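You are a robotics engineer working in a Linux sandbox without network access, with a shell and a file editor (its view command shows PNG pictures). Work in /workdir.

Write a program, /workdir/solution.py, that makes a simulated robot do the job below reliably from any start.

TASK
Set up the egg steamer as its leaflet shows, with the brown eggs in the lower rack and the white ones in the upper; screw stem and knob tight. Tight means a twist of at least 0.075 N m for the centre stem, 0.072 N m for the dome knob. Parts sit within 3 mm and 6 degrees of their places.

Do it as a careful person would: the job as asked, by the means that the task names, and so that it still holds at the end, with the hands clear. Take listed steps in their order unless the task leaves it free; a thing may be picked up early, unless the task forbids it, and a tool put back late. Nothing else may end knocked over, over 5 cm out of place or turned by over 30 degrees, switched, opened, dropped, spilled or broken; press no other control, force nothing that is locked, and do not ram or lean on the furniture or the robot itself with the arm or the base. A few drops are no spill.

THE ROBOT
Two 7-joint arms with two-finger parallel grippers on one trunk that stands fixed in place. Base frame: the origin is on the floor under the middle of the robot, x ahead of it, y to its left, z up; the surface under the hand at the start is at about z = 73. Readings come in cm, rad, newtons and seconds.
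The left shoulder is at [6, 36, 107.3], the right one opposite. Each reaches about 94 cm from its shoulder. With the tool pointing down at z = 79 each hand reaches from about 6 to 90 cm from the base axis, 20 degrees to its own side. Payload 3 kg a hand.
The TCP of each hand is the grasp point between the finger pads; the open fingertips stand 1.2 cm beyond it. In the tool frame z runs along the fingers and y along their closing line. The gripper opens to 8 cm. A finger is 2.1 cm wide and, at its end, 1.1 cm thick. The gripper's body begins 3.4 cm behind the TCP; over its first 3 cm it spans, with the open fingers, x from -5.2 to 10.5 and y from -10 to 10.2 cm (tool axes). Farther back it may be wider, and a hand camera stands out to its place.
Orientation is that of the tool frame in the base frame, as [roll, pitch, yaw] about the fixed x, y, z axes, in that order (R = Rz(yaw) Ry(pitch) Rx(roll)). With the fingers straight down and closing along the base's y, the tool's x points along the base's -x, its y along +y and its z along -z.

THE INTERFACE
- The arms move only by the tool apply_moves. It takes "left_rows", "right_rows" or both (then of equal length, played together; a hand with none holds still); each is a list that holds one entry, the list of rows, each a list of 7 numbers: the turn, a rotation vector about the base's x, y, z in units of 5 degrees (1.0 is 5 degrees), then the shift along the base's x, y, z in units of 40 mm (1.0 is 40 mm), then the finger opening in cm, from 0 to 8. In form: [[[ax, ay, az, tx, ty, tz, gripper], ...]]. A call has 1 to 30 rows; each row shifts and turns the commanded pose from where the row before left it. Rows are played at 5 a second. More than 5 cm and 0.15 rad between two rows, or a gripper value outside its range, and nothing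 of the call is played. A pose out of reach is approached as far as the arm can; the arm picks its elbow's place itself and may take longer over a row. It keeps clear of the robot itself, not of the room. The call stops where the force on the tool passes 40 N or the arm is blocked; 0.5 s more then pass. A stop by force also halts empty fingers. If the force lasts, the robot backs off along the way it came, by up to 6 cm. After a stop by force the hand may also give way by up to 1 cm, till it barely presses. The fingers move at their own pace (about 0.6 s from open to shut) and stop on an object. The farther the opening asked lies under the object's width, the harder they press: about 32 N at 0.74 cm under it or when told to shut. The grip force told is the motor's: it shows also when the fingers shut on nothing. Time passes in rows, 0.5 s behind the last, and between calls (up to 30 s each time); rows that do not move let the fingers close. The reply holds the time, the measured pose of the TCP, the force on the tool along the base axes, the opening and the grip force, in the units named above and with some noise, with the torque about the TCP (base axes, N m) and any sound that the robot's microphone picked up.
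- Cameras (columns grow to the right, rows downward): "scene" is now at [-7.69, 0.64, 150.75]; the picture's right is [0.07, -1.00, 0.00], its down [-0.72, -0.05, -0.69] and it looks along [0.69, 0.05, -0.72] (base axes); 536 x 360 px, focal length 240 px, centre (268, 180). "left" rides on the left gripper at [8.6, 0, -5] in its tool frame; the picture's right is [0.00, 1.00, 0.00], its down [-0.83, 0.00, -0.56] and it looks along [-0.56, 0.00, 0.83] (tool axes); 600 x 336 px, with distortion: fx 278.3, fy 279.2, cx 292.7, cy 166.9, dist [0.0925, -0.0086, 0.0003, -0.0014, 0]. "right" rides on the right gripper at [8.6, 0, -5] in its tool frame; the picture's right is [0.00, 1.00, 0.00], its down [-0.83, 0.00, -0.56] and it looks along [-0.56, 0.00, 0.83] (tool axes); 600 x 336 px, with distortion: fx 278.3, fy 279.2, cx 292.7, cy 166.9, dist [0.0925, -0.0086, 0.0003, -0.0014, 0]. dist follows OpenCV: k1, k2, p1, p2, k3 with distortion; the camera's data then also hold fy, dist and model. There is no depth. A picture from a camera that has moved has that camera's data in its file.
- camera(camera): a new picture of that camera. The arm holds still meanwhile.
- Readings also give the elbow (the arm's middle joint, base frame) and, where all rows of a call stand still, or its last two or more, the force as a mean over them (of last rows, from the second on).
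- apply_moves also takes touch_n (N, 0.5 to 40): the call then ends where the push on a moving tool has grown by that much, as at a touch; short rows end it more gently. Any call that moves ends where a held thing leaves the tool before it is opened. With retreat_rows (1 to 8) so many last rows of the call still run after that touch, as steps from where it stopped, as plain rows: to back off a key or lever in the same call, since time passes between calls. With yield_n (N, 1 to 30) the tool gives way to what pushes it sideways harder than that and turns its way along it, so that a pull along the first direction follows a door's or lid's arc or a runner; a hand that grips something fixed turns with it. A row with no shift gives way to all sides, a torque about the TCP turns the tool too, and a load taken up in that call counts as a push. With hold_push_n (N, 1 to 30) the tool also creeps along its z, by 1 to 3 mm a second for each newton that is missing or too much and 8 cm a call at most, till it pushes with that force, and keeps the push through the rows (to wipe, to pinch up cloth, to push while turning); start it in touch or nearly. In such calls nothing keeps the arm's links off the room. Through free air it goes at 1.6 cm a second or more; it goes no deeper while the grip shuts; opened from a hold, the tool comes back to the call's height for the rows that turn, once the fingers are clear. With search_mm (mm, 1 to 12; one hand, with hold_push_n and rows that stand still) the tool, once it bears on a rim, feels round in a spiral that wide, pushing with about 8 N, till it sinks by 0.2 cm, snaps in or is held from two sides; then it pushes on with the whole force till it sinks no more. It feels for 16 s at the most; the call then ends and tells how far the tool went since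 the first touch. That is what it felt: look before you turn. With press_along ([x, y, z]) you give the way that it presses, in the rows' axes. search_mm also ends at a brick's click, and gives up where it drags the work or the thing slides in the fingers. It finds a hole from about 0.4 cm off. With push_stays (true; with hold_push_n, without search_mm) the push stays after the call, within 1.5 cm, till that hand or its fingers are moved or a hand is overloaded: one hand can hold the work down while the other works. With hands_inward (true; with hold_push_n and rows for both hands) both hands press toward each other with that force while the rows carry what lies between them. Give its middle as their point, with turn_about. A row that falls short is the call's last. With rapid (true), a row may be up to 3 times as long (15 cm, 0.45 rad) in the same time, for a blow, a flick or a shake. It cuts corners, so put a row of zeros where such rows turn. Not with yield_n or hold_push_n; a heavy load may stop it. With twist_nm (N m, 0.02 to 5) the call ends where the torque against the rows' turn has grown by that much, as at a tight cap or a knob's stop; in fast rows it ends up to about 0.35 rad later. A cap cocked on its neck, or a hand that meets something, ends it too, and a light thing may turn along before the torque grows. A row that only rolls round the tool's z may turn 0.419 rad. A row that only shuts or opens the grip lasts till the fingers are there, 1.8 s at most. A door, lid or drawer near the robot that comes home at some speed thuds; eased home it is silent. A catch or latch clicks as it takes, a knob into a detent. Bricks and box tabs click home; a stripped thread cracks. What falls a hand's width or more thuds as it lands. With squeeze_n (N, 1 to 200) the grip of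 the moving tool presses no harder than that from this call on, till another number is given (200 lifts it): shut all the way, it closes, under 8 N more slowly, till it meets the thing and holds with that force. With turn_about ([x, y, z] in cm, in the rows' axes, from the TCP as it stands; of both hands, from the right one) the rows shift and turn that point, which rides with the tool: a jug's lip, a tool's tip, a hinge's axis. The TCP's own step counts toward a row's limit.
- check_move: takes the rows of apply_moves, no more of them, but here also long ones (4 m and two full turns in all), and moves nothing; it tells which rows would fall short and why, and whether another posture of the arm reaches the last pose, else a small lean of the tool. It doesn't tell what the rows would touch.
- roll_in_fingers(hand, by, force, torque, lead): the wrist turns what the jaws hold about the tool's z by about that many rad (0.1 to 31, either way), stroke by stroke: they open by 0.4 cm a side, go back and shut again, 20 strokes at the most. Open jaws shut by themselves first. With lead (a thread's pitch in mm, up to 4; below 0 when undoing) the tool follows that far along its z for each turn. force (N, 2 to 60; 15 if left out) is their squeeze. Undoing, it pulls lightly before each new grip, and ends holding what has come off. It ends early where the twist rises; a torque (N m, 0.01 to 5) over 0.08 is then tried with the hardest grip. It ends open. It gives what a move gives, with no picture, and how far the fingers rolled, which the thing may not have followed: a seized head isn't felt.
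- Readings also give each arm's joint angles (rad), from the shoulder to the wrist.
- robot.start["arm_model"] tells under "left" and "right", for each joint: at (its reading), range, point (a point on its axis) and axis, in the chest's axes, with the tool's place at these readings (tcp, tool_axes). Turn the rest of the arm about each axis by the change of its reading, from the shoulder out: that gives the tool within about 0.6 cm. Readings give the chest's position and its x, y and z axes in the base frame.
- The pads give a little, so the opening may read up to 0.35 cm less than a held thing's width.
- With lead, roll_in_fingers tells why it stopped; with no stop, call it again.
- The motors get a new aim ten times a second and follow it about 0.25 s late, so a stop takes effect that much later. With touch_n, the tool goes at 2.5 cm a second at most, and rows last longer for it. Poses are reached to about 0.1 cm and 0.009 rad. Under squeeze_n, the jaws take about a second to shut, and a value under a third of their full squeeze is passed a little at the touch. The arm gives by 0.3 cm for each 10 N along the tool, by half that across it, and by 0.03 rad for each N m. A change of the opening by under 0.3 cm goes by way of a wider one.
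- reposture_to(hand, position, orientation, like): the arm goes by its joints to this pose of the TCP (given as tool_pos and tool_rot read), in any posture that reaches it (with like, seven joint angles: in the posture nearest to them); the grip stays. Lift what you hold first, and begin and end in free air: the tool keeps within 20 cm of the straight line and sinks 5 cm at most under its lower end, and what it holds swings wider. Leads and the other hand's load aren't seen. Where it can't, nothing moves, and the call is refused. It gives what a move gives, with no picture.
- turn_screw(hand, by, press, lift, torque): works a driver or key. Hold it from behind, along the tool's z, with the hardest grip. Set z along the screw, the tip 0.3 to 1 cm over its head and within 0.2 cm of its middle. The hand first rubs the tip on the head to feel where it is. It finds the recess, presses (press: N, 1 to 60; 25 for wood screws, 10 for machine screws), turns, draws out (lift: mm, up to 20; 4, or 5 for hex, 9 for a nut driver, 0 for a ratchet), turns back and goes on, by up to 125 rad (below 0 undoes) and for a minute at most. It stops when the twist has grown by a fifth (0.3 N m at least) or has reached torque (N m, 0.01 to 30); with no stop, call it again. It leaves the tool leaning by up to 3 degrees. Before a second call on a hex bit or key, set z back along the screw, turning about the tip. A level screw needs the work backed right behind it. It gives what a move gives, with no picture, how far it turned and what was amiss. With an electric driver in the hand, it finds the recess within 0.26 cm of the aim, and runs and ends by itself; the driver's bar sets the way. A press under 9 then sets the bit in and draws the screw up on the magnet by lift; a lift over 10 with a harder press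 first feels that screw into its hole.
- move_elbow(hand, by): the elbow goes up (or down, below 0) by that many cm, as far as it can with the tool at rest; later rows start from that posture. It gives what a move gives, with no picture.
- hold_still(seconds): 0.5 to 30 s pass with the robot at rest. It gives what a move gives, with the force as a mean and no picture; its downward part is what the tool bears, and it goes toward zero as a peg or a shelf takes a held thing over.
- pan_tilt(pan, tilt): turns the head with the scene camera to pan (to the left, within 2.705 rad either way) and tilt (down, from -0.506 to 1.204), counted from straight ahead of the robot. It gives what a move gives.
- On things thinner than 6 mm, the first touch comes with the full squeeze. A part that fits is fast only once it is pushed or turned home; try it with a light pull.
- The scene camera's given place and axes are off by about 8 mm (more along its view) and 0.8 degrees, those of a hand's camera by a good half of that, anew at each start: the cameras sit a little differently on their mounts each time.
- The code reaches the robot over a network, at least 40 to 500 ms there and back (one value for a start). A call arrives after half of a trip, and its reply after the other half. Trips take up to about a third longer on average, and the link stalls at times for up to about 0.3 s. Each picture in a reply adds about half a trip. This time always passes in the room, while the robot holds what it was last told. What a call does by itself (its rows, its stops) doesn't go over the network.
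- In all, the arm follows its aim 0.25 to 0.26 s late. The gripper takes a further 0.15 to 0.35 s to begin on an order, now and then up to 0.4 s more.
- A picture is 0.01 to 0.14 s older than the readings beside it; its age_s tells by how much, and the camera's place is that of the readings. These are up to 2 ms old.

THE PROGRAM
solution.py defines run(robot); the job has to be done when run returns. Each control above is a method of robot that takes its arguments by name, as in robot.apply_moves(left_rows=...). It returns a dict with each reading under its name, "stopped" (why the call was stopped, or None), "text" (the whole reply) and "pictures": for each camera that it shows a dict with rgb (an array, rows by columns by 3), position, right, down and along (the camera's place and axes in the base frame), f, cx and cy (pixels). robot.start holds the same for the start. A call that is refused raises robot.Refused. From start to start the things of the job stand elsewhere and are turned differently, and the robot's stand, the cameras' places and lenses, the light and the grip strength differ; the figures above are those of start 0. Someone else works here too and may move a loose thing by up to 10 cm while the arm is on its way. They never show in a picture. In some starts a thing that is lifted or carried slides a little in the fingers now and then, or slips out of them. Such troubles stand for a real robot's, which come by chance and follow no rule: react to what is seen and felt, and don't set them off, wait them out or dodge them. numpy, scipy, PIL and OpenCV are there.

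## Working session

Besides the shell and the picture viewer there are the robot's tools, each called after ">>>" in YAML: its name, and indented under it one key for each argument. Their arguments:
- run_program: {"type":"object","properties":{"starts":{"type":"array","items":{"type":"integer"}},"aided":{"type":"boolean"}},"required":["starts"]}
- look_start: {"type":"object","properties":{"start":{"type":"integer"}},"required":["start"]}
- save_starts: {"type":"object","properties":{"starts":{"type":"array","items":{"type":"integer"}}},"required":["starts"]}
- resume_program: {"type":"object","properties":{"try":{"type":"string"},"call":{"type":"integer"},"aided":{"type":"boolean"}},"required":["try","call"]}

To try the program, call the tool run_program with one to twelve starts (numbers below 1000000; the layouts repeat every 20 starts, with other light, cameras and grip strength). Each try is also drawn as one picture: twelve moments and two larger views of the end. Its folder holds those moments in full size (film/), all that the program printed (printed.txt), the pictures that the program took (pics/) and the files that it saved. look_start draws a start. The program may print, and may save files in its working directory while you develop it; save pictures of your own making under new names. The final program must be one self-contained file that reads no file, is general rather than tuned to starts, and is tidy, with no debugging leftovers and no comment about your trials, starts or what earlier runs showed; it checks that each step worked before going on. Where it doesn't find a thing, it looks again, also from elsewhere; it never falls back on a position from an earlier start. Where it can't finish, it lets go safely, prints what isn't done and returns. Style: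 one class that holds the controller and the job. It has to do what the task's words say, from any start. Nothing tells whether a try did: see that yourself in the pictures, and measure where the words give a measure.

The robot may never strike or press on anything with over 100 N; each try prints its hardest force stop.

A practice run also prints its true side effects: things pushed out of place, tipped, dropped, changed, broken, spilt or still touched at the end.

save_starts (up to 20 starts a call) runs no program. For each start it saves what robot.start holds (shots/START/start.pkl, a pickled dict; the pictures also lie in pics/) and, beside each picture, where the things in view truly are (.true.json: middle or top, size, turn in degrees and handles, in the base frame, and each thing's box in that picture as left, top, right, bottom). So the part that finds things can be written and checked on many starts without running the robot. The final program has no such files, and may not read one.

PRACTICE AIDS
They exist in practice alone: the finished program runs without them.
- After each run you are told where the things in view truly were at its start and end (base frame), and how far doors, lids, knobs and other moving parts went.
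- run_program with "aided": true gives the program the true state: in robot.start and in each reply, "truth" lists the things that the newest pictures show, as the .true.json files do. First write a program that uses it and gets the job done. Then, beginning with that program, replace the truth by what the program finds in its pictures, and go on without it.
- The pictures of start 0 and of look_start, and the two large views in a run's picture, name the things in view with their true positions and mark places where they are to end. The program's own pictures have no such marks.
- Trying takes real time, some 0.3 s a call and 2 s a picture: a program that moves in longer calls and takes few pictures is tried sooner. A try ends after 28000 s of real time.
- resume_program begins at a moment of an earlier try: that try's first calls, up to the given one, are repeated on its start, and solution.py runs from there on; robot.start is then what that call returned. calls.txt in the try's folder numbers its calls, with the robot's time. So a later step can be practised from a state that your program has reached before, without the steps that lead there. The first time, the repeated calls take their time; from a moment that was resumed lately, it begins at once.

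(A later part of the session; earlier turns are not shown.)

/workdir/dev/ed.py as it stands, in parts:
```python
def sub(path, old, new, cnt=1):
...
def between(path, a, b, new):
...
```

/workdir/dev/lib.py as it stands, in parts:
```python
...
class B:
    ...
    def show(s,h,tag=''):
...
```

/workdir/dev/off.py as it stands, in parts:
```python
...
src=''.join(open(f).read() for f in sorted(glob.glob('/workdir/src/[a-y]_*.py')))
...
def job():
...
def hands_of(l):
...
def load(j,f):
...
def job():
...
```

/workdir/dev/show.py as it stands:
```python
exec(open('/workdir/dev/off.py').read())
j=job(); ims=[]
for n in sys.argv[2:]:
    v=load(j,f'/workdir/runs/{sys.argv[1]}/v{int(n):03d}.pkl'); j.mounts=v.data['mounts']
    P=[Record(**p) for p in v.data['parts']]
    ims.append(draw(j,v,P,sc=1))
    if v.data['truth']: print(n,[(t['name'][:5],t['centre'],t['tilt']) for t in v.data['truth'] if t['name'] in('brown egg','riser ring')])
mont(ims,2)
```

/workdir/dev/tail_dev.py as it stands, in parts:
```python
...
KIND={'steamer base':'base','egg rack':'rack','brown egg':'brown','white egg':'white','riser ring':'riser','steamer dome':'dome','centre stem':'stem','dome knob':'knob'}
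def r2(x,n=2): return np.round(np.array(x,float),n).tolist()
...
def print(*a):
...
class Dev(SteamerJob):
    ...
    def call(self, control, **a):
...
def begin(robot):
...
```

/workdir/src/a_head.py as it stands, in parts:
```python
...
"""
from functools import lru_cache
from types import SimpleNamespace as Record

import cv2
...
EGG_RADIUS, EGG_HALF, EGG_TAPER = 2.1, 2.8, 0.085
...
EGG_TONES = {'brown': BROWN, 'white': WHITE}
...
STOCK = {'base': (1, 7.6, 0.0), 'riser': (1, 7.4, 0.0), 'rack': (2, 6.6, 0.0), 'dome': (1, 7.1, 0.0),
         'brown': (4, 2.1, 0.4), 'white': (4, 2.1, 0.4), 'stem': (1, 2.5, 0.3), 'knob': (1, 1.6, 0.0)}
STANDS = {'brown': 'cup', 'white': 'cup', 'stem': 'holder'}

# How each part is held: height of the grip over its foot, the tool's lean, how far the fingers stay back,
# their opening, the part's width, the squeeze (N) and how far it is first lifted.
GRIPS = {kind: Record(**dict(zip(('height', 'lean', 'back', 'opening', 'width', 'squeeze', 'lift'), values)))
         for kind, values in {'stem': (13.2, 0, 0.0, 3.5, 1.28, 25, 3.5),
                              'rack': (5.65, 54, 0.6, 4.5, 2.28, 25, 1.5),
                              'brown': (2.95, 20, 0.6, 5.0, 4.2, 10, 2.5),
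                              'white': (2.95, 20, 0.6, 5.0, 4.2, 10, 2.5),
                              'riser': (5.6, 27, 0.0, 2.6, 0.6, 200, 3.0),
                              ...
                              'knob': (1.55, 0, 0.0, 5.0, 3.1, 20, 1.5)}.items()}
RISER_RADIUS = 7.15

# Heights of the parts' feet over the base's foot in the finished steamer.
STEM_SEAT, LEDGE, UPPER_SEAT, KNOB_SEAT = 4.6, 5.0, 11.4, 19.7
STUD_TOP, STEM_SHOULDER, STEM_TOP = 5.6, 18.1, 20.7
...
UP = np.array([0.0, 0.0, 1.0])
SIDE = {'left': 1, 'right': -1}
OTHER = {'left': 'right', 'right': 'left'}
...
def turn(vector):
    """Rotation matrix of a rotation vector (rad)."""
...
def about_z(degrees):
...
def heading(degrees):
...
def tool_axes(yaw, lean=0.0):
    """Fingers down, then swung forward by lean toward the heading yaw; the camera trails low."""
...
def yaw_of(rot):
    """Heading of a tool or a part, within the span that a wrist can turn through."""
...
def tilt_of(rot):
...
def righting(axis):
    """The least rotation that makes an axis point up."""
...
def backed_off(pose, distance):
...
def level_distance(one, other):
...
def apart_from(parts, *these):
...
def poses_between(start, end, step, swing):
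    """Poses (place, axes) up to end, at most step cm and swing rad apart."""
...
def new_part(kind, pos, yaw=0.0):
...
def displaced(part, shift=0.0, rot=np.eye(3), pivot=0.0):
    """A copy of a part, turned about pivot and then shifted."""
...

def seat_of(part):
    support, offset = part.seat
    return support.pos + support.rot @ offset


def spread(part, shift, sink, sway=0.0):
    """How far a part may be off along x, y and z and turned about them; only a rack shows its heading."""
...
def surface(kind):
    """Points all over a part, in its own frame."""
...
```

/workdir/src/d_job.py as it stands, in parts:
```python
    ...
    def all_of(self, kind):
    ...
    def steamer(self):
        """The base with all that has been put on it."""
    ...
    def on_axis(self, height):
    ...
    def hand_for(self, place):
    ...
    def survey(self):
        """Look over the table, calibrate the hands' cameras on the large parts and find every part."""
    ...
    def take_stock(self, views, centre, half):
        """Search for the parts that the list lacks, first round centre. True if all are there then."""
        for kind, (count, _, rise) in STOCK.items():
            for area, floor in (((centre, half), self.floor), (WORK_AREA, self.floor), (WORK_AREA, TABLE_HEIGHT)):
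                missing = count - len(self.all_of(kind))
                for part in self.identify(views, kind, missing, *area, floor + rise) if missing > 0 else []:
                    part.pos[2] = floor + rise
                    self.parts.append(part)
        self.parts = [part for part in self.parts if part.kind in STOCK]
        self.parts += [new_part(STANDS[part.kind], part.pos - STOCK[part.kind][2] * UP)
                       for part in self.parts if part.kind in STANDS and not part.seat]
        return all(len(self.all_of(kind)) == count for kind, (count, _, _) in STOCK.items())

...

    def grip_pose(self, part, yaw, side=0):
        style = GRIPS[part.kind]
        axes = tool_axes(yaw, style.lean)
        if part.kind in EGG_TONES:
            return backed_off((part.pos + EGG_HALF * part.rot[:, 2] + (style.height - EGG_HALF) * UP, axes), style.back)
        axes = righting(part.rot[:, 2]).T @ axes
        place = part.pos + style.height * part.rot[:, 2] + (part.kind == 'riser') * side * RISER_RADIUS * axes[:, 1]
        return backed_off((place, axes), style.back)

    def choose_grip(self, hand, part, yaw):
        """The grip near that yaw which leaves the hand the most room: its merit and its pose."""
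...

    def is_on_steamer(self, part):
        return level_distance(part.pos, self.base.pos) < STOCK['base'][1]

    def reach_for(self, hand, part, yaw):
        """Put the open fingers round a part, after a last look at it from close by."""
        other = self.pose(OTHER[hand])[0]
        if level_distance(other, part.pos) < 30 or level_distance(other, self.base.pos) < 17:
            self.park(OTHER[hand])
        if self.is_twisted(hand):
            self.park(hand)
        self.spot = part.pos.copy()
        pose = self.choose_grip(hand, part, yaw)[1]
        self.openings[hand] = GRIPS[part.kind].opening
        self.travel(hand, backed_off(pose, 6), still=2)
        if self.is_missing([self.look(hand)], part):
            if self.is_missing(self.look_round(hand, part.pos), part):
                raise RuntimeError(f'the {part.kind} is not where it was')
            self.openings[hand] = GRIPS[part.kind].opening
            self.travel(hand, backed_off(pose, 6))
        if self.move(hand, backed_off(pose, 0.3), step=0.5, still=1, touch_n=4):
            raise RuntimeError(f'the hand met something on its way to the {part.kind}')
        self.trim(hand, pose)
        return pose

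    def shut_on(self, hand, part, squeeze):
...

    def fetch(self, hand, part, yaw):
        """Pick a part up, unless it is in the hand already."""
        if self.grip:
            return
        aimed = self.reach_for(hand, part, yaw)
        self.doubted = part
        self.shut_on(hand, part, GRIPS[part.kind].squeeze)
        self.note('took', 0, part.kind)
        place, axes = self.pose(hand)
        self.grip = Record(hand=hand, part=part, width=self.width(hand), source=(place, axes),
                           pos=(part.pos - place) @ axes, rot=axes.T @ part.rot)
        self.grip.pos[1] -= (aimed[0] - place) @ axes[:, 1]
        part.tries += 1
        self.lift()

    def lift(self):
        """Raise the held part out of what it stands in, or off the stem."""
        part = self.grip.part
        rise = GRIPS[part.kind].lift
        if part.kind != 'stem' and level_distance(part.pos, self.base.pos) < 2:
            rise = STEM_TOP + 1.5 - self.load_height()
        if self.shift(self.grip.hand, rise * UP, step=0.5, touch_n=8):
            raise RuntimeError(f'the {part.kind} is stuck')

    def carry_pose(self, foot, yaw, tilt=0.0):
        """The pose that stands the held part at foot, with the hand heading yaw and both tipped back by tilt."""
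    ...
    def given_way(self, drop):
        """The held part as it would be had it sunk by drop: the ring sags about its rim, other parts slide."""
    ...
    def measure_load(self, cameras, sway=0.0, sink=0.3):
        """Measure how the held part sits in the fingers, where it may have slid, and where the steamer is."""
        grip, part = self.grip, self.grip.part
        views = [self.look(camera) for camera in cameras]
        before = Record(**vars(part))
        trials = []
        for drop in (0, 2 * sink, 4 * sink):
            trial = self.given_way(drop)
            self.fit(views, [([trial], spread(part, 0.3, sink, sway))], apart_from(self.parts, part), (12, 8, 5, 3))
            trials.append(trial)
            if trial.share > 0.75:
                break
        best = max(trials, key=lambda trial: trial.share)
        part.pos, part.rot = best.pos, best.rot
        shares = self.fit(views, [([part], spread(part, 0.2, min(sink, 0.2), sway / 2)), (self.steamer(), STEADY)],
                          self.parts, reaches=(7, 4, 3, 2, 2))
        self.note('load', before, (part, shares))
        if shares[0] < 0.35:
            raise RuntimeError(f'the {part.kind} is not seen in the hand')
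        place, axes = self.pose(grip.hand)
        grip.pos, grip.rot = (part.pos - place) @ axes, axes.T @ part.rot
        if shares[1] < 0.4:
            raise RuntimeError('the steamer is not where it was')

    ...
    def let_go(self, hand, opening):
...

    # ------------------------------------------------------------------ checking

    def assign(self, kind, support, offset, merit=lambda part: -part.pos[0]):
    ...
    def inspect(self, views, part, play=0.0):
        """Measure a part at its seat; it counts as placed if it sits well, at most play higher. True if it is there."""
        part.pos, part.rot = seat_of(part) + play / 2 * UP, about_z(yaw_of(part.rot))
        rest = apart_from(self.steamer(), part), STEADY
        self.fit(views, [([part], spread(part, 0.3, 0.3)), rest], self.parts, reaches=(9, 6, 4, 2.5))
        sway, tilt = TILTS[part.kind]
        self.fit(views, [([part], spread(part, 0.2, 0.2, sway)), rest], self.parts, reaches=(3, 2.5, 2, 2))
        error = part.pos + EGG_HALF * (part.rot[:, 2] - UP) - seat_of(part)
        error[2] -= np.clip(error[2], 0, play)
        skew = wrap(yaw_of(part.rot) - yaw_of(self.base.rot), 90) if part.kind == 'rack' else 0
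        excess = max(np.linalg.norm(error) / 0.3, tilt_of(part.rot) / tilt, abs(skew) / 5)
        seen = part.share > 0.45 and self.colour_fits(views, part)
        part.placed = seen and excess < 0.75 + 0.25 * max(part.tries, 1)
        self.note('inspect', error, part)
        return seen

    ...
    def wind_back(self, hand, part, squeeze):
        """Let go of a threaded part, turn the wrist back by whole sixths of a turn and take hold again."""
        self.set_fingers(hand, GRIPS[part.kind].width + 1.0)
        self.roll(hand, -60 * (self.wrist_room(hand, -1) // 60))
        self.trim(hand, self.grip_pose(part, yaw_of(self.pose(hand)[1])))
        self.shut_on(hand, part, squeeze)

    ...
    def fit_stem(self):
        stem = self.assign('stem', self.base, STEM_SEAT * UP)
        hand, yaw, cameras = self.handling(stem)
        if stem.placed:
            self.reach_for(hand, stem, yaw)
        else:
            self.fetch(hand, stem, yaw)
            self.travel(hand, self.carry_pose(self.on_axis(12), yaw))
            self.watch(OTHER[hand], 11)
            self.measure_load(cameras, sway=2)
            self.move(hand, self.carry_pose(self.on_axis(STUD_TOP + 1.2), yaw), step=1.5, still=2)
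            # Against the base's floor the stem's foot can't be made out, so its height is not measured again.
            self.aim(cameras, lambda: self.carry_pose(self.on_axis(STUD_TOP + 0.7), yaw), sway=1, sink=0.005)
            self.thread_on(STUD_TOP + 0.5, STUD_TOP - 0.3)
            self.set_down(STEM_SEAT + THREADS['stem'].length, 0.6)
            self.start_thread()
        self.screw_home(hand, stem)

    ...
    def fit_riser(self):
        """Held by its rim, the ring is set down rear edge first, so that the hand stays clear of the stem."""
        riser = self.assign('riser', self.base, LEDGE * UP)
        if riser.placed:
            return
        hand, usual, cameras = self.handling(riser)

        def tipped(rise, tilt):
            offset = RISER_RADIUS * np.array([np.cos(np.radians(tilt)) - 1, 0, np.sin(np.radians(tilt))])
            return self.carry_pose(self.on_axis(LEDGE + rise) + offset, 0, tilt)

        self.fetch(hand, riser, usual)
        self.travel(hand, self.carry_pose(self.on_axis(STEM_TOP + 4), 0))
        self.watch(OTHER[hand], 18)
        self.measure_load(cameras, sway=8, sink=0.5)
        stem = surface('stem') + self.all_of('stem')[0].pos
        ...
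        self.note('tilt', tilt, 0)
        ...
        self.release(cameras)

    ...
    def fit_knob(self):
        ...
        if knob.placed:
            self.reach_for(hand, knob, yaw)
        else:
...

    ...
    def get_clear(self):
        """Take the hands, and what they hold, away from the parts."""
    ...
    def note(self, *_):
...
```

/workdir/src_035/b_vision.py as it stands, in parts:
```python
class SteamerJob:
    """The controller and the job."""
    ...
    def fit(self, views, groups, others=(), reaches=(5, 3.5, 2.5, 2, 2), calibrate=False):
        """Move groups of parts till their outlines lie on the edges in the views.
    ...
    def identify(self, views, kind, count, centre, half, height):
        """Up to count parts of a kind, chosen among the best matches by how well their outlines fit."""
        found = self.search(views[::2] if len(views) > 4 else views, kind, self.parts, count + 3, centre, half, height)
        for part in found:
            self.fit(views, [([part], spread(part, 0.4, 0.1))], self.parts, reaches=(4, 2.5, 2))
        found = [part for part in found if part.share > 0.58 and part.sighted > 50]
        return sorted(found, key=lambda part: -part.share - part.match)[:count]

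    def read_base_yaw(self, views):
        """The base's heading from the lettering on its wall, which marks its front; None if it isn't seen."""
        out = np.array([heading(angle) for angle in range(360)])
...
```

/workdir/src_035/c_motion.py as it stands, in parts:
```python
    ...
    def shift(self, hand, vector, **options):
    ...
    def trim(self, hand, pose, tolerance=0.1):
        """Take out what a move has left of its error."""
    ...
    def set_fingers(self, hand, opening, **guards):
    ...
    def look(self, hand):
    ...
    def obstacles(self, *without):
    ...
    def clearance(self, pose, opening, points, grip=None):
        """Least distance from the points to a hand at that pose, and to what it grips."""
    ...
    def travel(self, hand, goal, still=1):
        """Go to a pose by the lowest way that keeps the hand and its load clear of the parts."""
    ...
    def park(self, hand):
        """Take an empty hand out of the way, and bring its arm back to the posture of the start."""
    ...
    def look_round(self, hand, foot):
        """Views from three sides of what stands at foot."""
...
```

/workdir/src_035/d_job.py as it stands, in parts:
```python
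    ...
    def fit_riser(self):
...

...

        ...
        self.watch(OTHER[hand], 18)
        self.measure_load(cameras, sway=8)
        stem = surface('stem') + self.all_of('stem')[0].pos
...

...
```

View /workdir/dev/v.png

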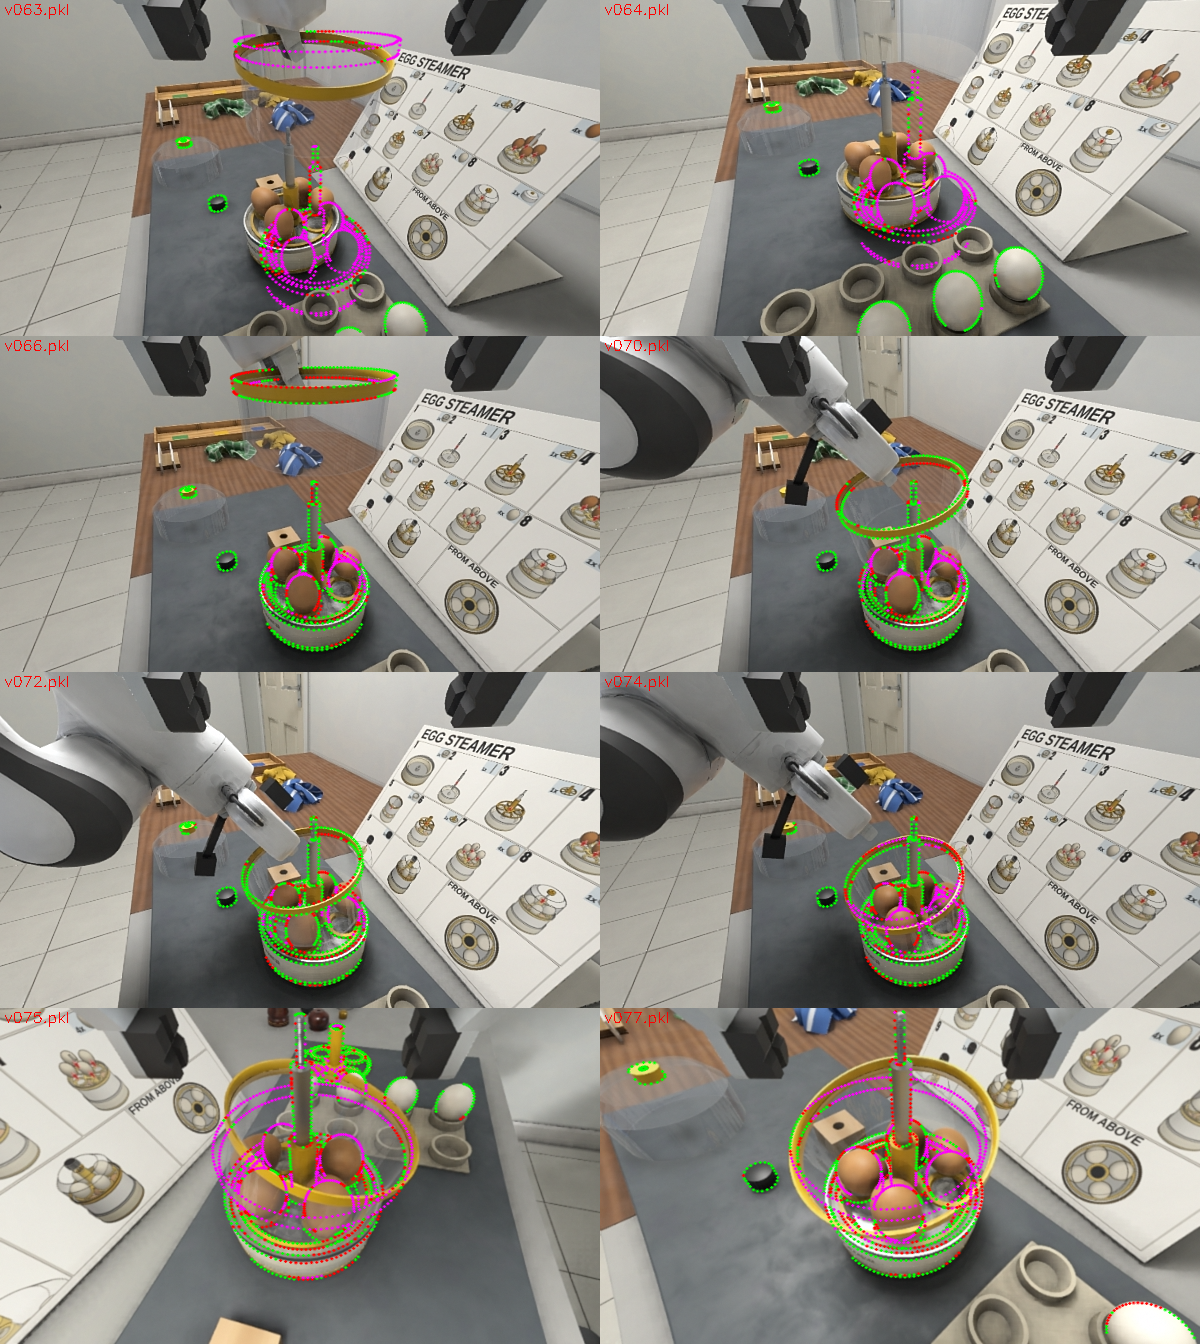

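```bash
cd /workdir; grep -h "load riser" runs/03[1-9]*/printed.txt runs/039*/log.txt | grep -E "d \[[^]]*, -(0\.[3-9]|1)" | awk '{print $10,$11,$12}' | tr '\n' ';'; echo; sed -n 280,294p runs/039_start26/calls.txt
cat > dev/t13.py <<'E'
exec(open('/workdir/dev/off.py').read())
for inj in (0,1):
    j=SteamerJob.__new__(SteamerJob); j.__dict__.update(pickle.load(open('runs/039_start26/state_brown.pkl','rb')))
    real=np.concatenate([surface(p.kind)@p.rot.T+p.pos for p in j.steamer()])
    if inj:
        piv=j.base.pos.copy()
        for p in j.steamer():
            q=displaced(p,np.array([.7,-7.1,0]),about_z(-11),piv); p.pos,p.rot=q.pos,q.rot
    r=j.all_of('riser')[0]
    def setpose(h,p):
        j.readings[h+'_tool_pos']=p[0]; j.readings[h+'_tool_rot']=Rotation.from_matrix(p[1]).as_euler('xyz')
    def mv(h,*route,**k):
        st=j.pose(h); print(h,'from',st[0],'route',[p[0] for p in route])
        g=None
        if j.grip and j.grip.hand==h:
            s=j.given_way(1.35); pl,ax=st; g=Record(part=r,pos=(s.pos-pl)@ax,rot=ax.T@s.rot)
        print('   real clearance',np.round([j.clearance(p,8 if g is None else 1,real,g) for leg in zip([st]+list(route),route) for p in poses_between(*leg,3,.2)],1))
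        setpose(h,route[-1])
    j.move=mv
    print('inject',inj)
    j.park('right')
    pose=j.choose_grip('left',r,-30)[1]
    j.travel('left',backed_off(pose,6))
    place,axes=pose
    j.grip=Record(hand='left',part=r,width=.7,pos=(r.pos-place)@axes,rot=axes.T@r.rot)
    setpose('left',(place+3*UP,axes)); r.pos=r.pos+3*UP; j.readings['left_width']=.7
    j.travel('left',j.carry_pose(j.on_axis(STEM_TOP+4),0))
E
python dev/t13.py
```

```text
tilt 9.9 yaw;tilt 10.2 yaw;tilt 10.6 yaw;tilt 8.3 yaw;tilt 6.4 yaw;tilt 9.9 yaw;tilt 10.6 yaw;tilt 9.2 yaw;tilt 9.1 yaw;tilt 7.2 yaw;tilt 6.6 yaw;tilt 10.7 yaw;tilt 6.6 yaw;tilt 6.4 yaw;tilt 10.0 yaw;tilt 6.4 yaw;tilt 11.7 yaw;tilt 6.6 yaw;
280 551.9 s camera
281 563.0 s apply_moves
282 565.8 s apply_moves
283 566.0 s camera
284 569.6 s apply_moves
285 570.7 s apply_moves
286 571.9 s apply_moves
287 573.0 s apply_moves
288 574.4 s apply_moves
289 576.4 s apply_moves
290 581.3 s apply_moves
291 584.2 s apply_moves
292 584.4 s camera
293 584.8 s camera
294 586.9 s apply_moves
inject 0
right from [64.32 10.18 97.12] route [array([ 56.   , -46.   , 101.244])]
   real clearance [ 4.7  2.8  2.1  3.6  6.   7.8  9.5 11.8 99.  99.  99.  99.  99.  99.  99.  99.  99.  99.  99. ]
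left from [ 56.04  46.11 101.3 ] route [array([73.837, 43.574, 85.744]), array([73.837, 43.574, 85.191])]
   real clearance [99. 99. 99. 99. 99. 99. 99. 99. 99.]
left from [76.196 42.212 82.845] route [array([76.196, 42.212, 98.344]), array([ 69.038,  11.745, 104.544])]
   real clearance [99.  99.  99.  99.  99.  99.  99.  99.  99.  99.  99.   6.1  3.4  0.8  0.3  1.4  2.4]
inject 1
right from [64.32 10.18 97.12] route [array([ 56.   , -46.   , 101.244])]
   real clearance [ 4.7  2.8  2.1  3.6  6.   7.8  9.5 11.8 99.  99.  99.  99.  99.  99.  99.  99.  99.  99.  99. ]
left from [ 56.04  46.11 101.3 ] route [array([73.837, 43.574, 85.744]), array([73.837, 43.574, 85.191])]
   real clearance [99. 99. 99. 99. 99. 99. 99. 99. 99.]
left from [76.196 42.212 82.845] route [array([76.196, 42.212, 98.344]), array([ 69.738,   4.645, 104.544])]
   real clearance [99.  99.  99.  99.  99.  99.  99.  99.  99.  99.   9.9  5.5  2.6 -0.2 -0.3  0.7  1.7  2.8  3.8]
```

```bash
cd /workdir
python - <<'E'
import sys; sys.path.insert(0,'dev')
from ed import *
sub('a_head.py',"RISER_RADIUS = 7.15\n","RISER_RADIUS = 7.15\nRISER_SAG = 1.1  # about how far the ring's middle sinks when it is held by its rim\n")
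sub('d_job.py',"""        part.tries += 1
        self.lift()
""","""        part.tries += 1
        self.lift()
        if part.kind == 'riser':
            self.hold_as(self.given_way(RISER_SAG))

    def hold_as(self, model):
        \"\"\"Take the held part to sit in the fingers as the model does.\"\"\"
        grip, (place, axes) = self.grip, self.pose(self.grip.hand)
        grip.part.pos, grip.part.rot = model.pos, model.rot
        grip.pos, grip.rot = (model.pos - place) @ axes, axes.T @ model.rot
""")
sub('d_job.py',"""        place, axes = self.pose(grip.hand)
        grip.pos, grip.rot = (part.pos - place) @ axes, axes.T @ part.rot
        if shares[1]""","""        self.hold_as(part)
        if shares[1]""")
sub('d_job.py',"        grip, part = self.grip, self.grip.part\n        views = [self.look(camera) for camera in cameras]\n        before","        part = self.grip.part\n        views = [self.look(camera) for camera in cameras]\n        before")
sub('d_job.py',"self.measure_load(cameras, sway=8, sink=0.5)","self.measure_load(cameras, sway=8)")
E
cat > dev/f7.py <<'E'
# drop parts from a height, record how they land
rng=np.random.default_rng()
def run(robot):
    j=begin(robot); j.survey()
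    order=j.all_of('brown')+j.all_of('white')+j.all_of('knob')+j.all_of('stem')+j.all_of('riser')+j.all_of('rack')[:1]
    for p in order:
        try:
            hand=j.hand_for(p.pos) if p.kind not in EGG_TONES else rng.choice(['left','right']).item()
            j.park(OTHER[hand])
            j.fetch(hand,p,-45*SIDE[hand] if p.kind in EGG_TONES or p.kind=='rack' else -30*SIDE[hand])
            up=rng.uniform(2,15); src=p.pos.copy(); src[2]=j.floor
            j.shift(hand,up*UP,step=3)
            h=p.pos[2]-j.floor; j.grip=None
            j.set_fingers(hand,GRIPS[p.kind].width+0.9); j.call('hold_still',seconds=2)
            j.parts=apart_from(j.parts,p); j.shift(hand,8*UP)
            n=j.n; j.look_round(hand,src)
            T=[t for t in j.truth if KIND.get(t['name'])==p.kind]
            T=[t for t in T if all(np.linalg.norm(np.array(t['centre'][:2])-q.pos[:2])>.8 for q in j.all_of(p.kind))]
            print('DROP',p.kind,'h %.0f'%h,'v',n+1,r2(src[:2],0),[(t['centre'],t['tilt']) for t in T][-2:])
        except RuntimeError as e:
            print('ERR',p.kind,e); j.grip=None; j.get_clear()
E
dev/mk.sh dev/f7.py
```

```text
1472 solution.py
```

>>> run_program:
  starts: [30,34]
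  aided: true

```text
start 30: the program ran to its end; ended at 384 s after 211 calls; force stops 0; side effects: none; picture: runs/040_start30/film.png
truly, at the start (base frame, cm): steamer base middle [69.0, 4.5, 77.0], turned -90.0 degrees; egg rack middle [72.4, -28.3, 77.4], turned -90.0 degrees; brown egg middle [53.5, -8.9, 77.4], turned -90.0 degrees; brown egg middle [60.5, -8.9, 77.4], turned -90.0 degrees; brown egg middle [67.5, -8.9, 77.4], turned -90.0 degrees; brown egg middle [74.5, -8.9, 77.4], turned -90.0 degrees; egg rack middle [55.6, -28.3, 77.4], turned -90.0 degrees; white egg middle [53.5, -15.7, 77.4], turned -90.0 degrees; white egg middle [60.5, -15.7, 77.4], turned -90.0 degrees; white egg middle [67.5, -15.7, 77.4], turned -90.0 degrees; white egg middle [74.5, -15.7, 77.4], turned -90.0 degrees; riser ring middle [72.6, 36.0, 77.7], turned -90.0 degrees; steamer dome middle [55.4, 36.0, 78.3], turned -90.0 degrees; centre stem middle [70.0, 19.5, 82.5], turned -90.0 degrees; dome knob middle [59.0, 19.5, 75.2], turned -90.0 degrees; stem holder middle [70.0, 19.5, 75.6], turned -90.0 degrees
truly, at the end (base frame, cm): steamer base middle [69.0, 4.5, 77.0], turned -90.0 degrees; egg rack middle [72.4, -28.3, 77.4], turned -90.0 degrees; brown egg middle [53.6, -9.0, 77.4], turned -90.0 degrees; brown egg middle [60.5, -8.9, 77.4], turned -90.0 degrees; brown egg middle [67.5, -8.9, 77.4], turned -90.0 degrees; brown egg middle [74.4, -9.1, 77.4], turned -90.0 degrees; egg rack middle [58.5, -26.0, 77.4], turned -91.0 degrees; white egg middle [53.5, -15.7, 77.4], turned -90.0 degrees; white egg middle [60.8, -15.6, 77.3], turned -91.0 degrees; white egg middle [67.6, -15.7, 77.4], turned -90.0 degrees; white egg middle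 [74.4, -15.4, 77.4], turned -90.0 degrees; riser ring middle [72.7, 36.9, 77.7], turned -93.0 degrees; steamer dome middle [55.4, 36.0, 78.3], turned -90.0 degrees; centre stem middle [61.9, 19.6, 77.2], turned -91.0 degrees; pulp egg holder middle [64.0, -12.3, 75.1], turned -90.0 degrees; slate grey board middle [64.0, 4.5, 73.6], turned -90.0 degrees
DROP brown h 9 v 14 [74.0, -9.0] [([74.4, -9.0, 77.4], 0)]
   ! 45 apply_moves ['heard: thud']
DROP brown h 14 v 18 [53.0, -9.0] [([53.6, -9.0, 77.4], 0), ([74.4, -9.0, 77.4], 0)]
   ! 64 apply_moves ['heard: thud']
DROP brown h 18 v 22 [60.0, -9.0] [([60.5, -8.9, 77.4], 0), ([74.4, -9.1, 77.4], 0)]
DROP brown h 8 v 26 [68.0, -9.0] [([67.5, -8.9, 77.4], 0), ([74.4, -9.1, 77.4], 0)]
ERR white the hand met something on its way to the white
DROP white h 8 v 31 [60.0, -16.0] [([60.8, -15.5, 77.3], 16)]
   ! 123 apply_moves ['heard: thud']
DROP white h 12 v 35 [74.0, -16.0] [([60.8, -15.6, 77.3], 16), ([74.4, -15.4, 77.4], 0)]
DROP white h 8 v 39 [67.0, -16.0] [([67.6, -15.7, 77.4], 0), ([74.4, -15.4, 77.4], 0)]
DROP knob h 7 v 43 [59.0, 19.0] [([59.0, 19.5, 75.2], 0)]
DROP stem h 9 v 47 [70.0, 20.0] [([61.9, 19.6, 77.2], 95)]
DROP riser h 8 v 51 [73.0, 37.0] [([72.7, 36.9, 77.7], 0)]
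ERR rack the rack is not where it was

start 34: the program ran to its end; ended at 389 s after 237 calls; force stops 0; side effects: steamer egg02 was dropped, not set down; steamer egg00 was dropped, not set down; steamer egg11 was dropped, not set down; picture: runs/040_start34/film.png
truly, at the start (base frame, cm): steamer base middle [69.0, 4.5, 77.0], turned -90.0 degrees; egg rack middle [72.4, -28.3, 77.4], turned -90.0 degrees; brown egg middle [53.5, -8.9, 77.4], turned -90.0 degrees; brown egg middle [60.5, -8.9, 77.4], turned -90.0 degrees; brown egg middle [67.5, -8.9, 77.4], turned -90.0 degrees; brown egg middle [74.5, -8.9, 77.4], turned -90.0 degrees; egg rack middle [55.6, -28.3, 77.4], turned -90.0 degrees; white egg middle [53.5, -15.7, 77.4], turned -90.0 degrees; white egg middle [60.5, -15.7, 77.4], turned -90.0 degrees; white egg middle [67.5, -15.7, 77.4], turned -90.0 degrees; white egg middle [74.5, -15.7, 77.4], turned -90.0 degrees; riser ring middle [72.6, 36.0, 77.7], turned -90.0 degrees; steamer dome middle [55.4, 36.0, 78.3], turned -90.0 degrees; centre stem middle [70.0, 19.5, 82.5], turned -90.0 degrees; dome knob middle [59.0, 19.5, 75.2], turned -90.0 degrees; stem holder middle [70.0, 19.5, 75.6], turned -90.0 degrees
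truly, at the end (base frame, cm): steamer base middle [69.0, 4.5, 77.0], turned -90.0 degrees; egg rack middle [72.4, -28.3, 77.4], turned -90.0 degrees; brown egg middle [53.4, -8.9, 77.4], turned -90.0 degrees; brown egg middle [60.5, -8.9, 77.4], turned -90.0 degrees; brown egg middle [67.5, -8.8, 77.4], turned -90.0 degrees; brown egg middle [74.5, -8.8, 77.4], turned -90.0 degrees; egg rack middle [55.5, -28.3, 77.4], turned -90.0 degrees; white egg middle [53.5, -15.5, 77.4], turned -90.0 degrees; white egg middle [60.3, -15.6, 77.4], turned -90.0 degrees; white egg middle [67.5, -15.6, 77.4], turned -90.0 degrees; white egg middle [74.6, -15.6, 77.4], turned -90.0 degrees; riser ring middle [72.9, 37.1, 77.7], turned -92.0 degrees; steamer dome middle [55.4, 36.0, 78.3], turned -90.0 degrees; centre stem middle [62.0, 19.3, 77.2], turned -89.0 degrees; pulp egg holder middle [64.0, -12.3, 75.1], turned -90.0 degrees; slate grey board middle [64.0, 4.5, 73.6], turned -90.0 degrees
DROP brown h 7 v 14 [75.0, -9.0] [([74.5, -8.8, 77.4], 0)]
   ! 47 apply_moves ['heard: thud']
DROP brown h 15 v 18 [54.0, -9.0] [([53.4, -8.9, 77.4], 0), ([74.5, -8.8, 77.4], 0)]
DROP brown h 9 v 22 [61.0, -9.0] [([60.5, -8.9, 77.4], 0), ([74.5, -8.8, 77.4], 0)]
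   ! 82 apply_moves ['heard: thud']
DROP brown h 17 v 26 [68.0, -9.0] [([67.5, -8.8, 77.4], 0), ([74.5, -8.8, 77.4], 0)]
   ! 99 apply_moves ['heard: thud']
DROP white h 11 v 30 [54.0, -16.0] [([53.5, -15.5, 77.4], 0)]
   ! 119 apply_moves ['heard: thud']
DROP white h 17 v 34 [60.0, -16.0] [([53.5, -15.5, 77.4], 0), ([60.3, -15.6, 77.4], 0)]
   ! 145 apply_moves ['left hand out of reach, approached as far as the arm can: row 4 (row 4: the arm is stretched; short by 0.8 cm and 0.105 rad)']
ERR white a pose is out of reach
DROP white h 9 v 41 [68.0, -16.0] [([67.5, -15.6, 77.4], 0), ([74.6, -15.6, 77.4], 0)]
DROP knob h 7 v 45 [59.0, 19.0] [([58.9, 19.4, 75.2], 0)]
DROP stem h 9 v 49 [70.0, 19.0] [([62.0, 19.3, 77.2], 95)]
DROP riser h 8 v 53 [73.0, 37.0] [([72.9, 37.1, 77.7], 0)]
   ! 229 apply_moves ['heard: thud']
DROP rack h 10 v 57 [56.0, -28.0] [([55.5, -28.3, 77.4], 0)]
```

```bash
cd /workdir
grep -n -B4 -A3 "ERR white" runs/040_start30/log.txt | cut -c1-200; python - <<'E'
exec(open('/workdir/dev/off.py').read())
j=job()
for n in range(26,34):
    d=pickle.load(open(f'runs/040_start30/v{n:03d}.pkl','rb')); L=d['last']
    print(n,d['camera'],L['clock'],[(h,L[h+'_tool_pos'],round(yaw_of(hands_of(L)[h][1]))) for h in SIDE],[t['centre'] for t in d['truth'] if 'rack' in t['name']])
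E
python dev/show.py 040_start30 28 29 30 31
```

```text
12-[74 v25 t143] there brown d [0.06, 0.03, 0.06] tilt 0.0 yaw -0 sh 0.89/106 err[-0.0, 0.0, 0.0] T(tilt 0 yaw 0 foot 74.6)
13-[77 v25 t150] took 0.0 brown  p [67.45, -8.65, 78.15] yaw -80 F [0.2, -0.5, -0.6] Mz 0.0 w 4.1 10.6
14-DROP brown h 8 v 26 [68.0, -9.0] [([67.5, -8.9, 77.4], 0), ([74.4, -9.1, 77.4], 0)]
15-[91 v29 t174] there white d [-0.01, 0.05, -0.01] tilt 0.0 yaw 0 sh 0.93/100 err[-0.0, 0.0, 0.0] T(tilt 0 yaw 0 foot 74.6)
16:ERR white the hand met something on its way to the white
17-[98 v30 t191] there white d [-0.05, 0.04, 0.07] tilt 0.0 yaw 0 sh 0.85/106 err[-0.0, 0.0, 0.0] T(tilt 0 yaw 0 foot 74.6)
18-[102 v30 t198] took 0.0 white  p [60.32, -15.53, 78.12] yaw -25 F [1.0, 1.5, 0.2] Mz -0.01 w 4.14 10.3
19-DROP white h 8 v 31 [60.0, -16.0] [([60.8, -15.5, 77.3], 16)]
26 left 159.1 [('left', [65.51, -1.61, 91.92], -75), ('right', [56.07, -46.05, 101.18], 0)] [[72.4, -28.3, 77.4], [55.6, -28.3, 77.4]]
27 left 162.3 [('left', [60.48, -7.62, 92.12], -10), ('right', [56.06, -46.06, 101.18], 0)] [[72.4, -28.3, 77.4], [55.6, -28.3, 77.4]]
28 left 165.4 [('left', [62.73, -14.61, 92.16], 50), ('right', [56.07, -46.06, 101.18], 0)] [[72.4, -28.3, 77.4], [55.6, -28.3, 77.4]]
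29 right 174.1 [('left', [55.98, 45.9, 101.23], 0), ('right', [51.88, -17.12, 83.88], 45)] [[72.4, -28.3, 77.4], [58.5, -26.0, 77.4]]
30 left 190.8 [('left', [58.54, -14.58, 83.85], -25), ('right', [55.9, -45.79, 101.52], 0)] [[72.4, -28.3, 77.4], [58.5, -26.0, 77.4]]
31 left 208.7 [('left', [58.61, -8.62, 92.14], -75), ('right', [55.9, -45.78, 101.53], 0)] [[72.4, -28.3, 77.4], [58.5, -26.0, 77.4]]
32 left 212.0 [('left', [53.2, -14.47, 92.05], -10), ('right', [55.9, -45.79, 101.52], 0)] [[72.4, -28.3, 77.4], [58.5, -26.0, 77.4]]
33 left 215.0 [('left', [55.47, -21.55, 91.88], 50), ('right', [55.9, -45.79, 101.53], 0)] [[72.4, -28.3, 77.4], [58.5, -26.0, 77.4]]
28 [('brown', [53.6, -9.0, 77.4], 0), ('brown', [60.5, -8.9, 77.4], 0), ('brown', [67.5, -8.9, 77.4], 0), ('brown', [74.4, -9.1, 77.4], 0), ('riser', [72.6, 36.0, 77.7], 0)]
29 [('brown', [53.6, -9.0, 77.4], 0), ('brown', [60.5, -8.9, 77.4], 0), ('brown', [67.5, -8.9, 77.4], 0), ('brown', [74.4, -9.1, 77.4], 0), ('riser', [72.6, 36.0, 77.7], 0)]
30 [('brown', [53.6, -9.0, 77.4], 0), ('brown', [60.5, -8.9, 77.4], 0), ('brown', [67.5, -8.9, 77.4], 0), ('brown', [74.4, -9.1, 77.4], 0), ('riser', [72.6, 36.0, 77.7], 0)]
31 [('brown', [53.6, -9.0, 77.4], 0), ('brown', [60.5, -8.9, 77.4], 0), ('brown', [67.5, -8.9, 77.4], 0), ('brown', [74.4, -9.1, 77.4], 0), ('riser', [72.6, 36.0, 77.7], 0)]
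```

View /workdir/dev/v.png

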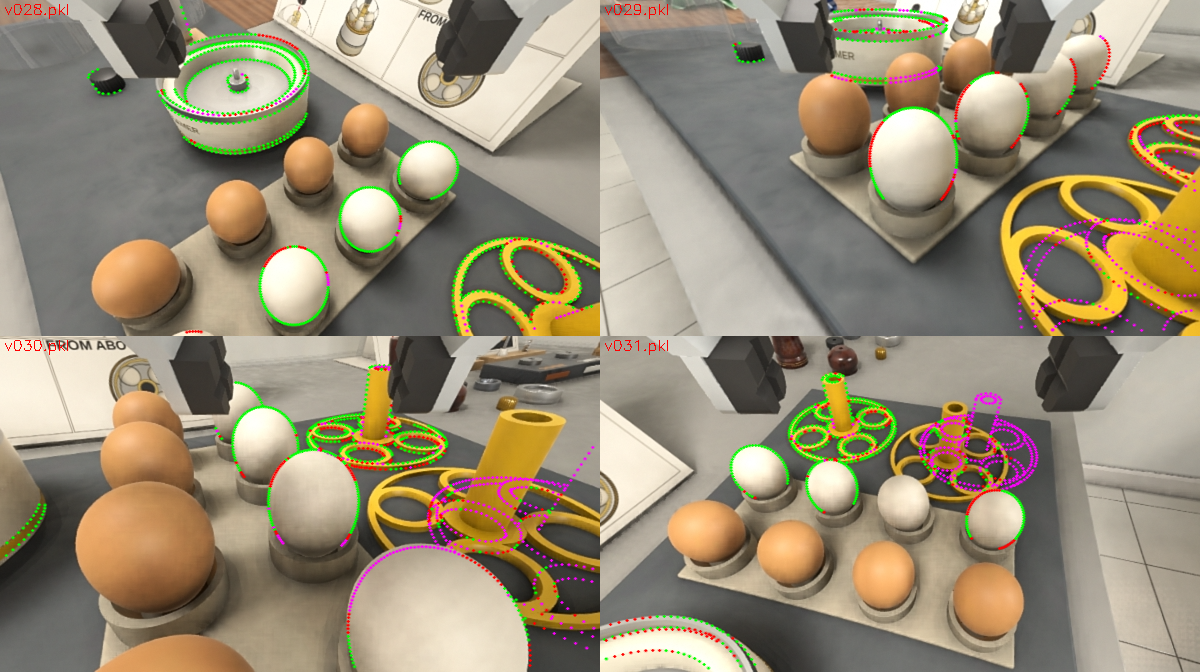

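```bash
cd /workdir; python - <<'E'
import sys; sys.path.insert(0,'dev')
from ed import *
sub('a_head.py',"from functools import lru_cache\n","from functools import lru_cache\nfrom itertools import product\n")
sub('a_head.py',"STANDS = {'brown': 'cup', 'white': 'cup', 'stem': 'holder'}\n","STANDS = {'brown': 'cup', 'white': 'cup', 'stem': 'holder'}\nTOPPLED = 12  # an egg that leans by more is stood up in a cup before it goes into a rack\n")
sub('a_head.py','''def seat_of(part):''','''def middle_of(egg):
    return egg.pos + EGG_HALF * egg.rot[:, 2]


def seat_of(part):''')
between('b_vision.py',"        for part in found:\n            self.fit(views, [([part], spread(part, 0.4, 0.1))]","        return sorted(found","""        for part in found:
            self.fit(views, [([part], spread(part, 0.4, 0.1))], self.parts, reaches=(4, 2.5, 2))
        if kind in EGG_TONES and self.base:
            found = [egg if egg.share > 0.85 else self.fit_fallen_egg(views, egg) for egg in found]
        found = [part for part in found if part.share > 0.58 and part.sighted > 50
                 and all(np.linalg.norm(part.pos - known.pos) > 2.5 for known in self.parts if known.kind == kind)]
""")
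sub('b_vision.py',"    def read_base_yaw(",'''    def fit_fallen_egg(self, views, egg):
        """The best fit for an egg that may lean or lie any way."""
        def settled(start, rot):
            trial = displaced(start, rot=rot, pivot=middle_of(start))
            self.fit(views, [([trial], spread(egg, 0.6, 0.6, 25))], self.parts, reaches=(9, 6, 4, 2.5, 2))
            return trial

        best = max((settled(egg, turn(heading(angle))) for angle in range(0, 360, 90)), key=lambda trial: trial.share)
        flipped = settled(best, turn(np.pi * best.rot[:, 0]))
        return max(egg, best, flipped, key=lambda trial: trial.share - tilt_of(trial.rot) / 2000)

    def read_base_yaw(''')
between('d_job.py',"                    part.pos[2] = floor + rise\n","        return all(len(","""                    if tilt_of(part.rot) < 1:
                        part.pos[2] = floor + rise
                    self.parts.append(part)
        stands = [part for part in self.parts if part.kind not in STOCK]
        in_use = [new_part(STANDS[part.kind], [*part.pos[:2], self.floor]) for part in self.parts
                  if part.kind in STANDS and not part.seat and tilt_of(part.rot) < TOPPLED]
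        if any(all(level_distance(new.pos, old.pos) > 1.5 for old in stands) for new in in_use):
            self.parts = apart_from(self.parts, *stands) + in_use
""")
between('d_job.py',"    def grip_pose(","    def is_on_steamer(",'''    def grip_pose(self, hand, part, yaw, lean):
        """The pose that grips a part; yaw and lean are what the tool has once the part is upright."""
        style, axes = GRIPS[part.kind], righting(part.rot[:, 2]).T @ tool_axes(yaw, lean)
        aside = RISER_RADIUS * SIDE[hand] if part.kind == 'riser' else 0
        return backed_off((part.pos + style.height * part.rot[:, 2] + aside * axes[:, 1], axes), style.back)

    def room_at(self, pose, part, points):
        """How far the open hand keeps from the points on its way to a grip."""
        return min(self.clearance(backed_off(pose, back), GRIPS[part.kind].opening, points) for back in (0, 2, 5))

    def choose_grip(self, hand, part, yaw):
        """The grip near that yaw which leaves the hand the most room: its merit and its pose."""
        points, enough = self.obstacles(part), 0.3 if self.is_on_steamer(part) else 1.5
        poses = {change: self.grip_pose(hand, part, yaw + change, GRIPS[part.kind].lean) for change in range(-60, 61, 5)}
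        return max(((min(self.room_at(pose, part, points), enough) - abs(change) / 400, pose)
                    for change, pose in poses.items()), key=lambda choice: choice[0])

''')
sub('d_job.py','''    def reach_for(self, hand, part, yaw):
        """Put the open fingers round a part, after a last look at it from close by."""''','''    def reach_for(self, hand, part, pose):
        """Put the open fingers round a part, after a last look at it from close by."""''')
sub('d_job.py',"        pose = self.choose_grip(hand, part, yaw)[1]\n        self.openings[hand]","        self.openings[hand]")
sub('d_job.py',"        self.trim(hand, pose)\n        return pose\n","        self.trim(hand, pose)\n")
between('d_job.py',"    def fetch(","        self.doubted = part\n",'''    def fetch(self, hand, part, yaw):
        """Pick a part up, unless it is in the hand already."""
        if not self.grip:
            self.pick(hand, part, self.choose_grip(hand, part, yaw)[1])

    def pick(self, hand, part, aimed):
        self.reach_for(hand, part, aimed)
''')
sub('d_job.py',"self.trim(hand, self.grip_pose(part, yaw_of(self.pose(hand)[1])))","self.trim(hand, self.grip_pose(hand, part, yaw_of(self.pose(hand)[1]), 0))")
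sub('d_job.py',"self.reach_for(hand, stem, yaw)","self.reach_for(hand, stem, self.choose_grip(hand, stem, yaw)[1])")
sub('d_job.py',"self.reach_for(hand, knob, yaw)","self.reach_for(hand, knob, self.choose_grip(hand, knob, yaw)[1])")
sub('d_job.py',"error = part.pos + EGG_HALF * (part.rot[:, 2] - UP) - seat_of(part)","error = part.pos + EGG_HALF * (part.rot[:, 2] - UP) - seat_of(part)")
sub('d_job.py',"    # ------------------------------------------------------------------ checking\n",'''    def stand_up(self, hand, egg):
        """Stand an egg that leans or lies in the nearest empty cup, by a grip that has room at both ends."""
        others = apart_from([part for part in self.parts if part.kind in EGG_TONES], egg)
        cup = min((cup for cup in self.all_of('cup') if all(level_distance(cup.pos, other.pos) > 3 for other in others)),
                  key=lambda cup: level_distance(cup.pos, egg.pos))
        upright = new_part(egg.kind, cup.pos + STOCK[egg.kind][2] * UP)
        board = [[*(egg.pos[:2] + offset), self.floor] for offset in product(range(-18, 19), repeat=2)]
        points = np.concatenate([self.obstacles(egg), board])

        def merit(choice):
            poses = [self.grip_pose(hand, part, *choice) for part in (egg, upright)]
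            slant = sum(tilt_of(-axes) for _, axes in poses)
            return min(0.5, *(self.room_at(pose, egg, points) for pose in poses)) - slant / 200

        yaw, lean = max(product(range(-90, 91, 10), range(-60, 31, 15)), key=merit)
        self.pick(hand, egg, self.grip_pose(hand, egg, yaw, lean))
        self.travel(hand, self.carry_pose(upright.pos + 2.5 * UP, yaw))
        self.shift(hand, -3 * UP, step=0.2, touch_n=3)
        self.let_go(hand, GRIPS[egg.kind].opening)
        egg.pos, egg.rot = upright.pos, upright.rot
        self.fit(self.look_round(hand, cup.pos), [([egg], spread(egg, 0.3, 0.2, 15))], self.parts, (9, 6, 4, 2.5, 2))
        self.note('found', egg.pos, egg)
        if egg.share < 0.6 or tilt_of(egg.rot) > TOPPLED:
            raise RuntimeError('the egg does not stand in its cup')

    # ------------------------------------------------------------------ checking
''')
sub('d_job.py',"""        self.park(OTHER[hand])
        self.fetch(hand, egg, yaw if""","""        self.park(OTHER[hand])
        if tilt_of(egg.rot) > TOPPLED and not self.grip and not self.is_on_steamer(egg):
            self.stand_up(hand, egg)
        self.fetch(hand, egg, yaw if""")
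E
cat > dev/t14.py <<'E'
exec(open('/workdir/dev/off.py').read())
def test(run,ns,kind,drop):
    j=job(); vs=[load(j,f'runs/{run}/v{n:03d}.pkl') for n in ns]; d=vs[-1].data
    j.mounts=d['mounts']; j.floor=d['floor']; j.parts=[Record(**p) for p in d['parts']]; j.base=j.all_of('base')[0]
    j.parts=[p for p in j.parts if not(p.kind==kind and np.hypot(*(p.pos[:2]-drop))<2)]
    t=time.time(); f=j.identify(vs,kind,1,np.array(drop),(5,5),j.floor+.4)
    T=min((t for t in d['truth'] if kind in t['name']),key=lambda t:np.hypot(*(np.array(t['centre'][:2])-drop)))
    print(run,ns,'%.1fs'%(time.time()-t),[(middle_of(e),round(tilt_of(e.rot)),round(e.share,2)) for e in f],T['centre'],T['tilt'])
if __name__=='__main__':
    test('039_start36',(43,44,45),'brown',(53.5,-8.9))
    test('040_start30',(31,32,33),'white',(60.5,-15.7))
    test('040_start30',(35,36,37),'white',(74.5,-15.7))
    test('040_start34',(30,31,32),'white',(53.5,-15.7))
    test('040_start34',(22,23,24),'brown',(60.5,-8.9))
E
python dev/t14.py
```

```text
039_start36 (43, 44, 45) 0.8s [(array([53.477, -9.2  , 77.276]), 29, np.float64(0.97))] [53.5, -9.2, 77.1] 31
040_start30 (31, 32, 33) 1.0s [(array([ 60.852, -15.547,  77.435]), 15, np.float64(0.95))] [60.8, -15.5, 77.3] 16
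040_start30 (35, 36, 37) 0.3s [(array([ 74.336, -15.406,  77.429]), 0, np.float64(0.93))] [74.4, -15.4, 77.4] 0
040_start34 (30, 31, 32) 0.3s [(array([ 53.494, -15.481,  77.485]), 0, np.float64(0.95))] [53.5, -15.5, 77.4] 0
040_start34 (22, 23, 24) 0.4s [(array([60.512, -8.822, 77.454]), 0, np.float64(0.98))] [60.5, -8.9, 77.4] 0
```

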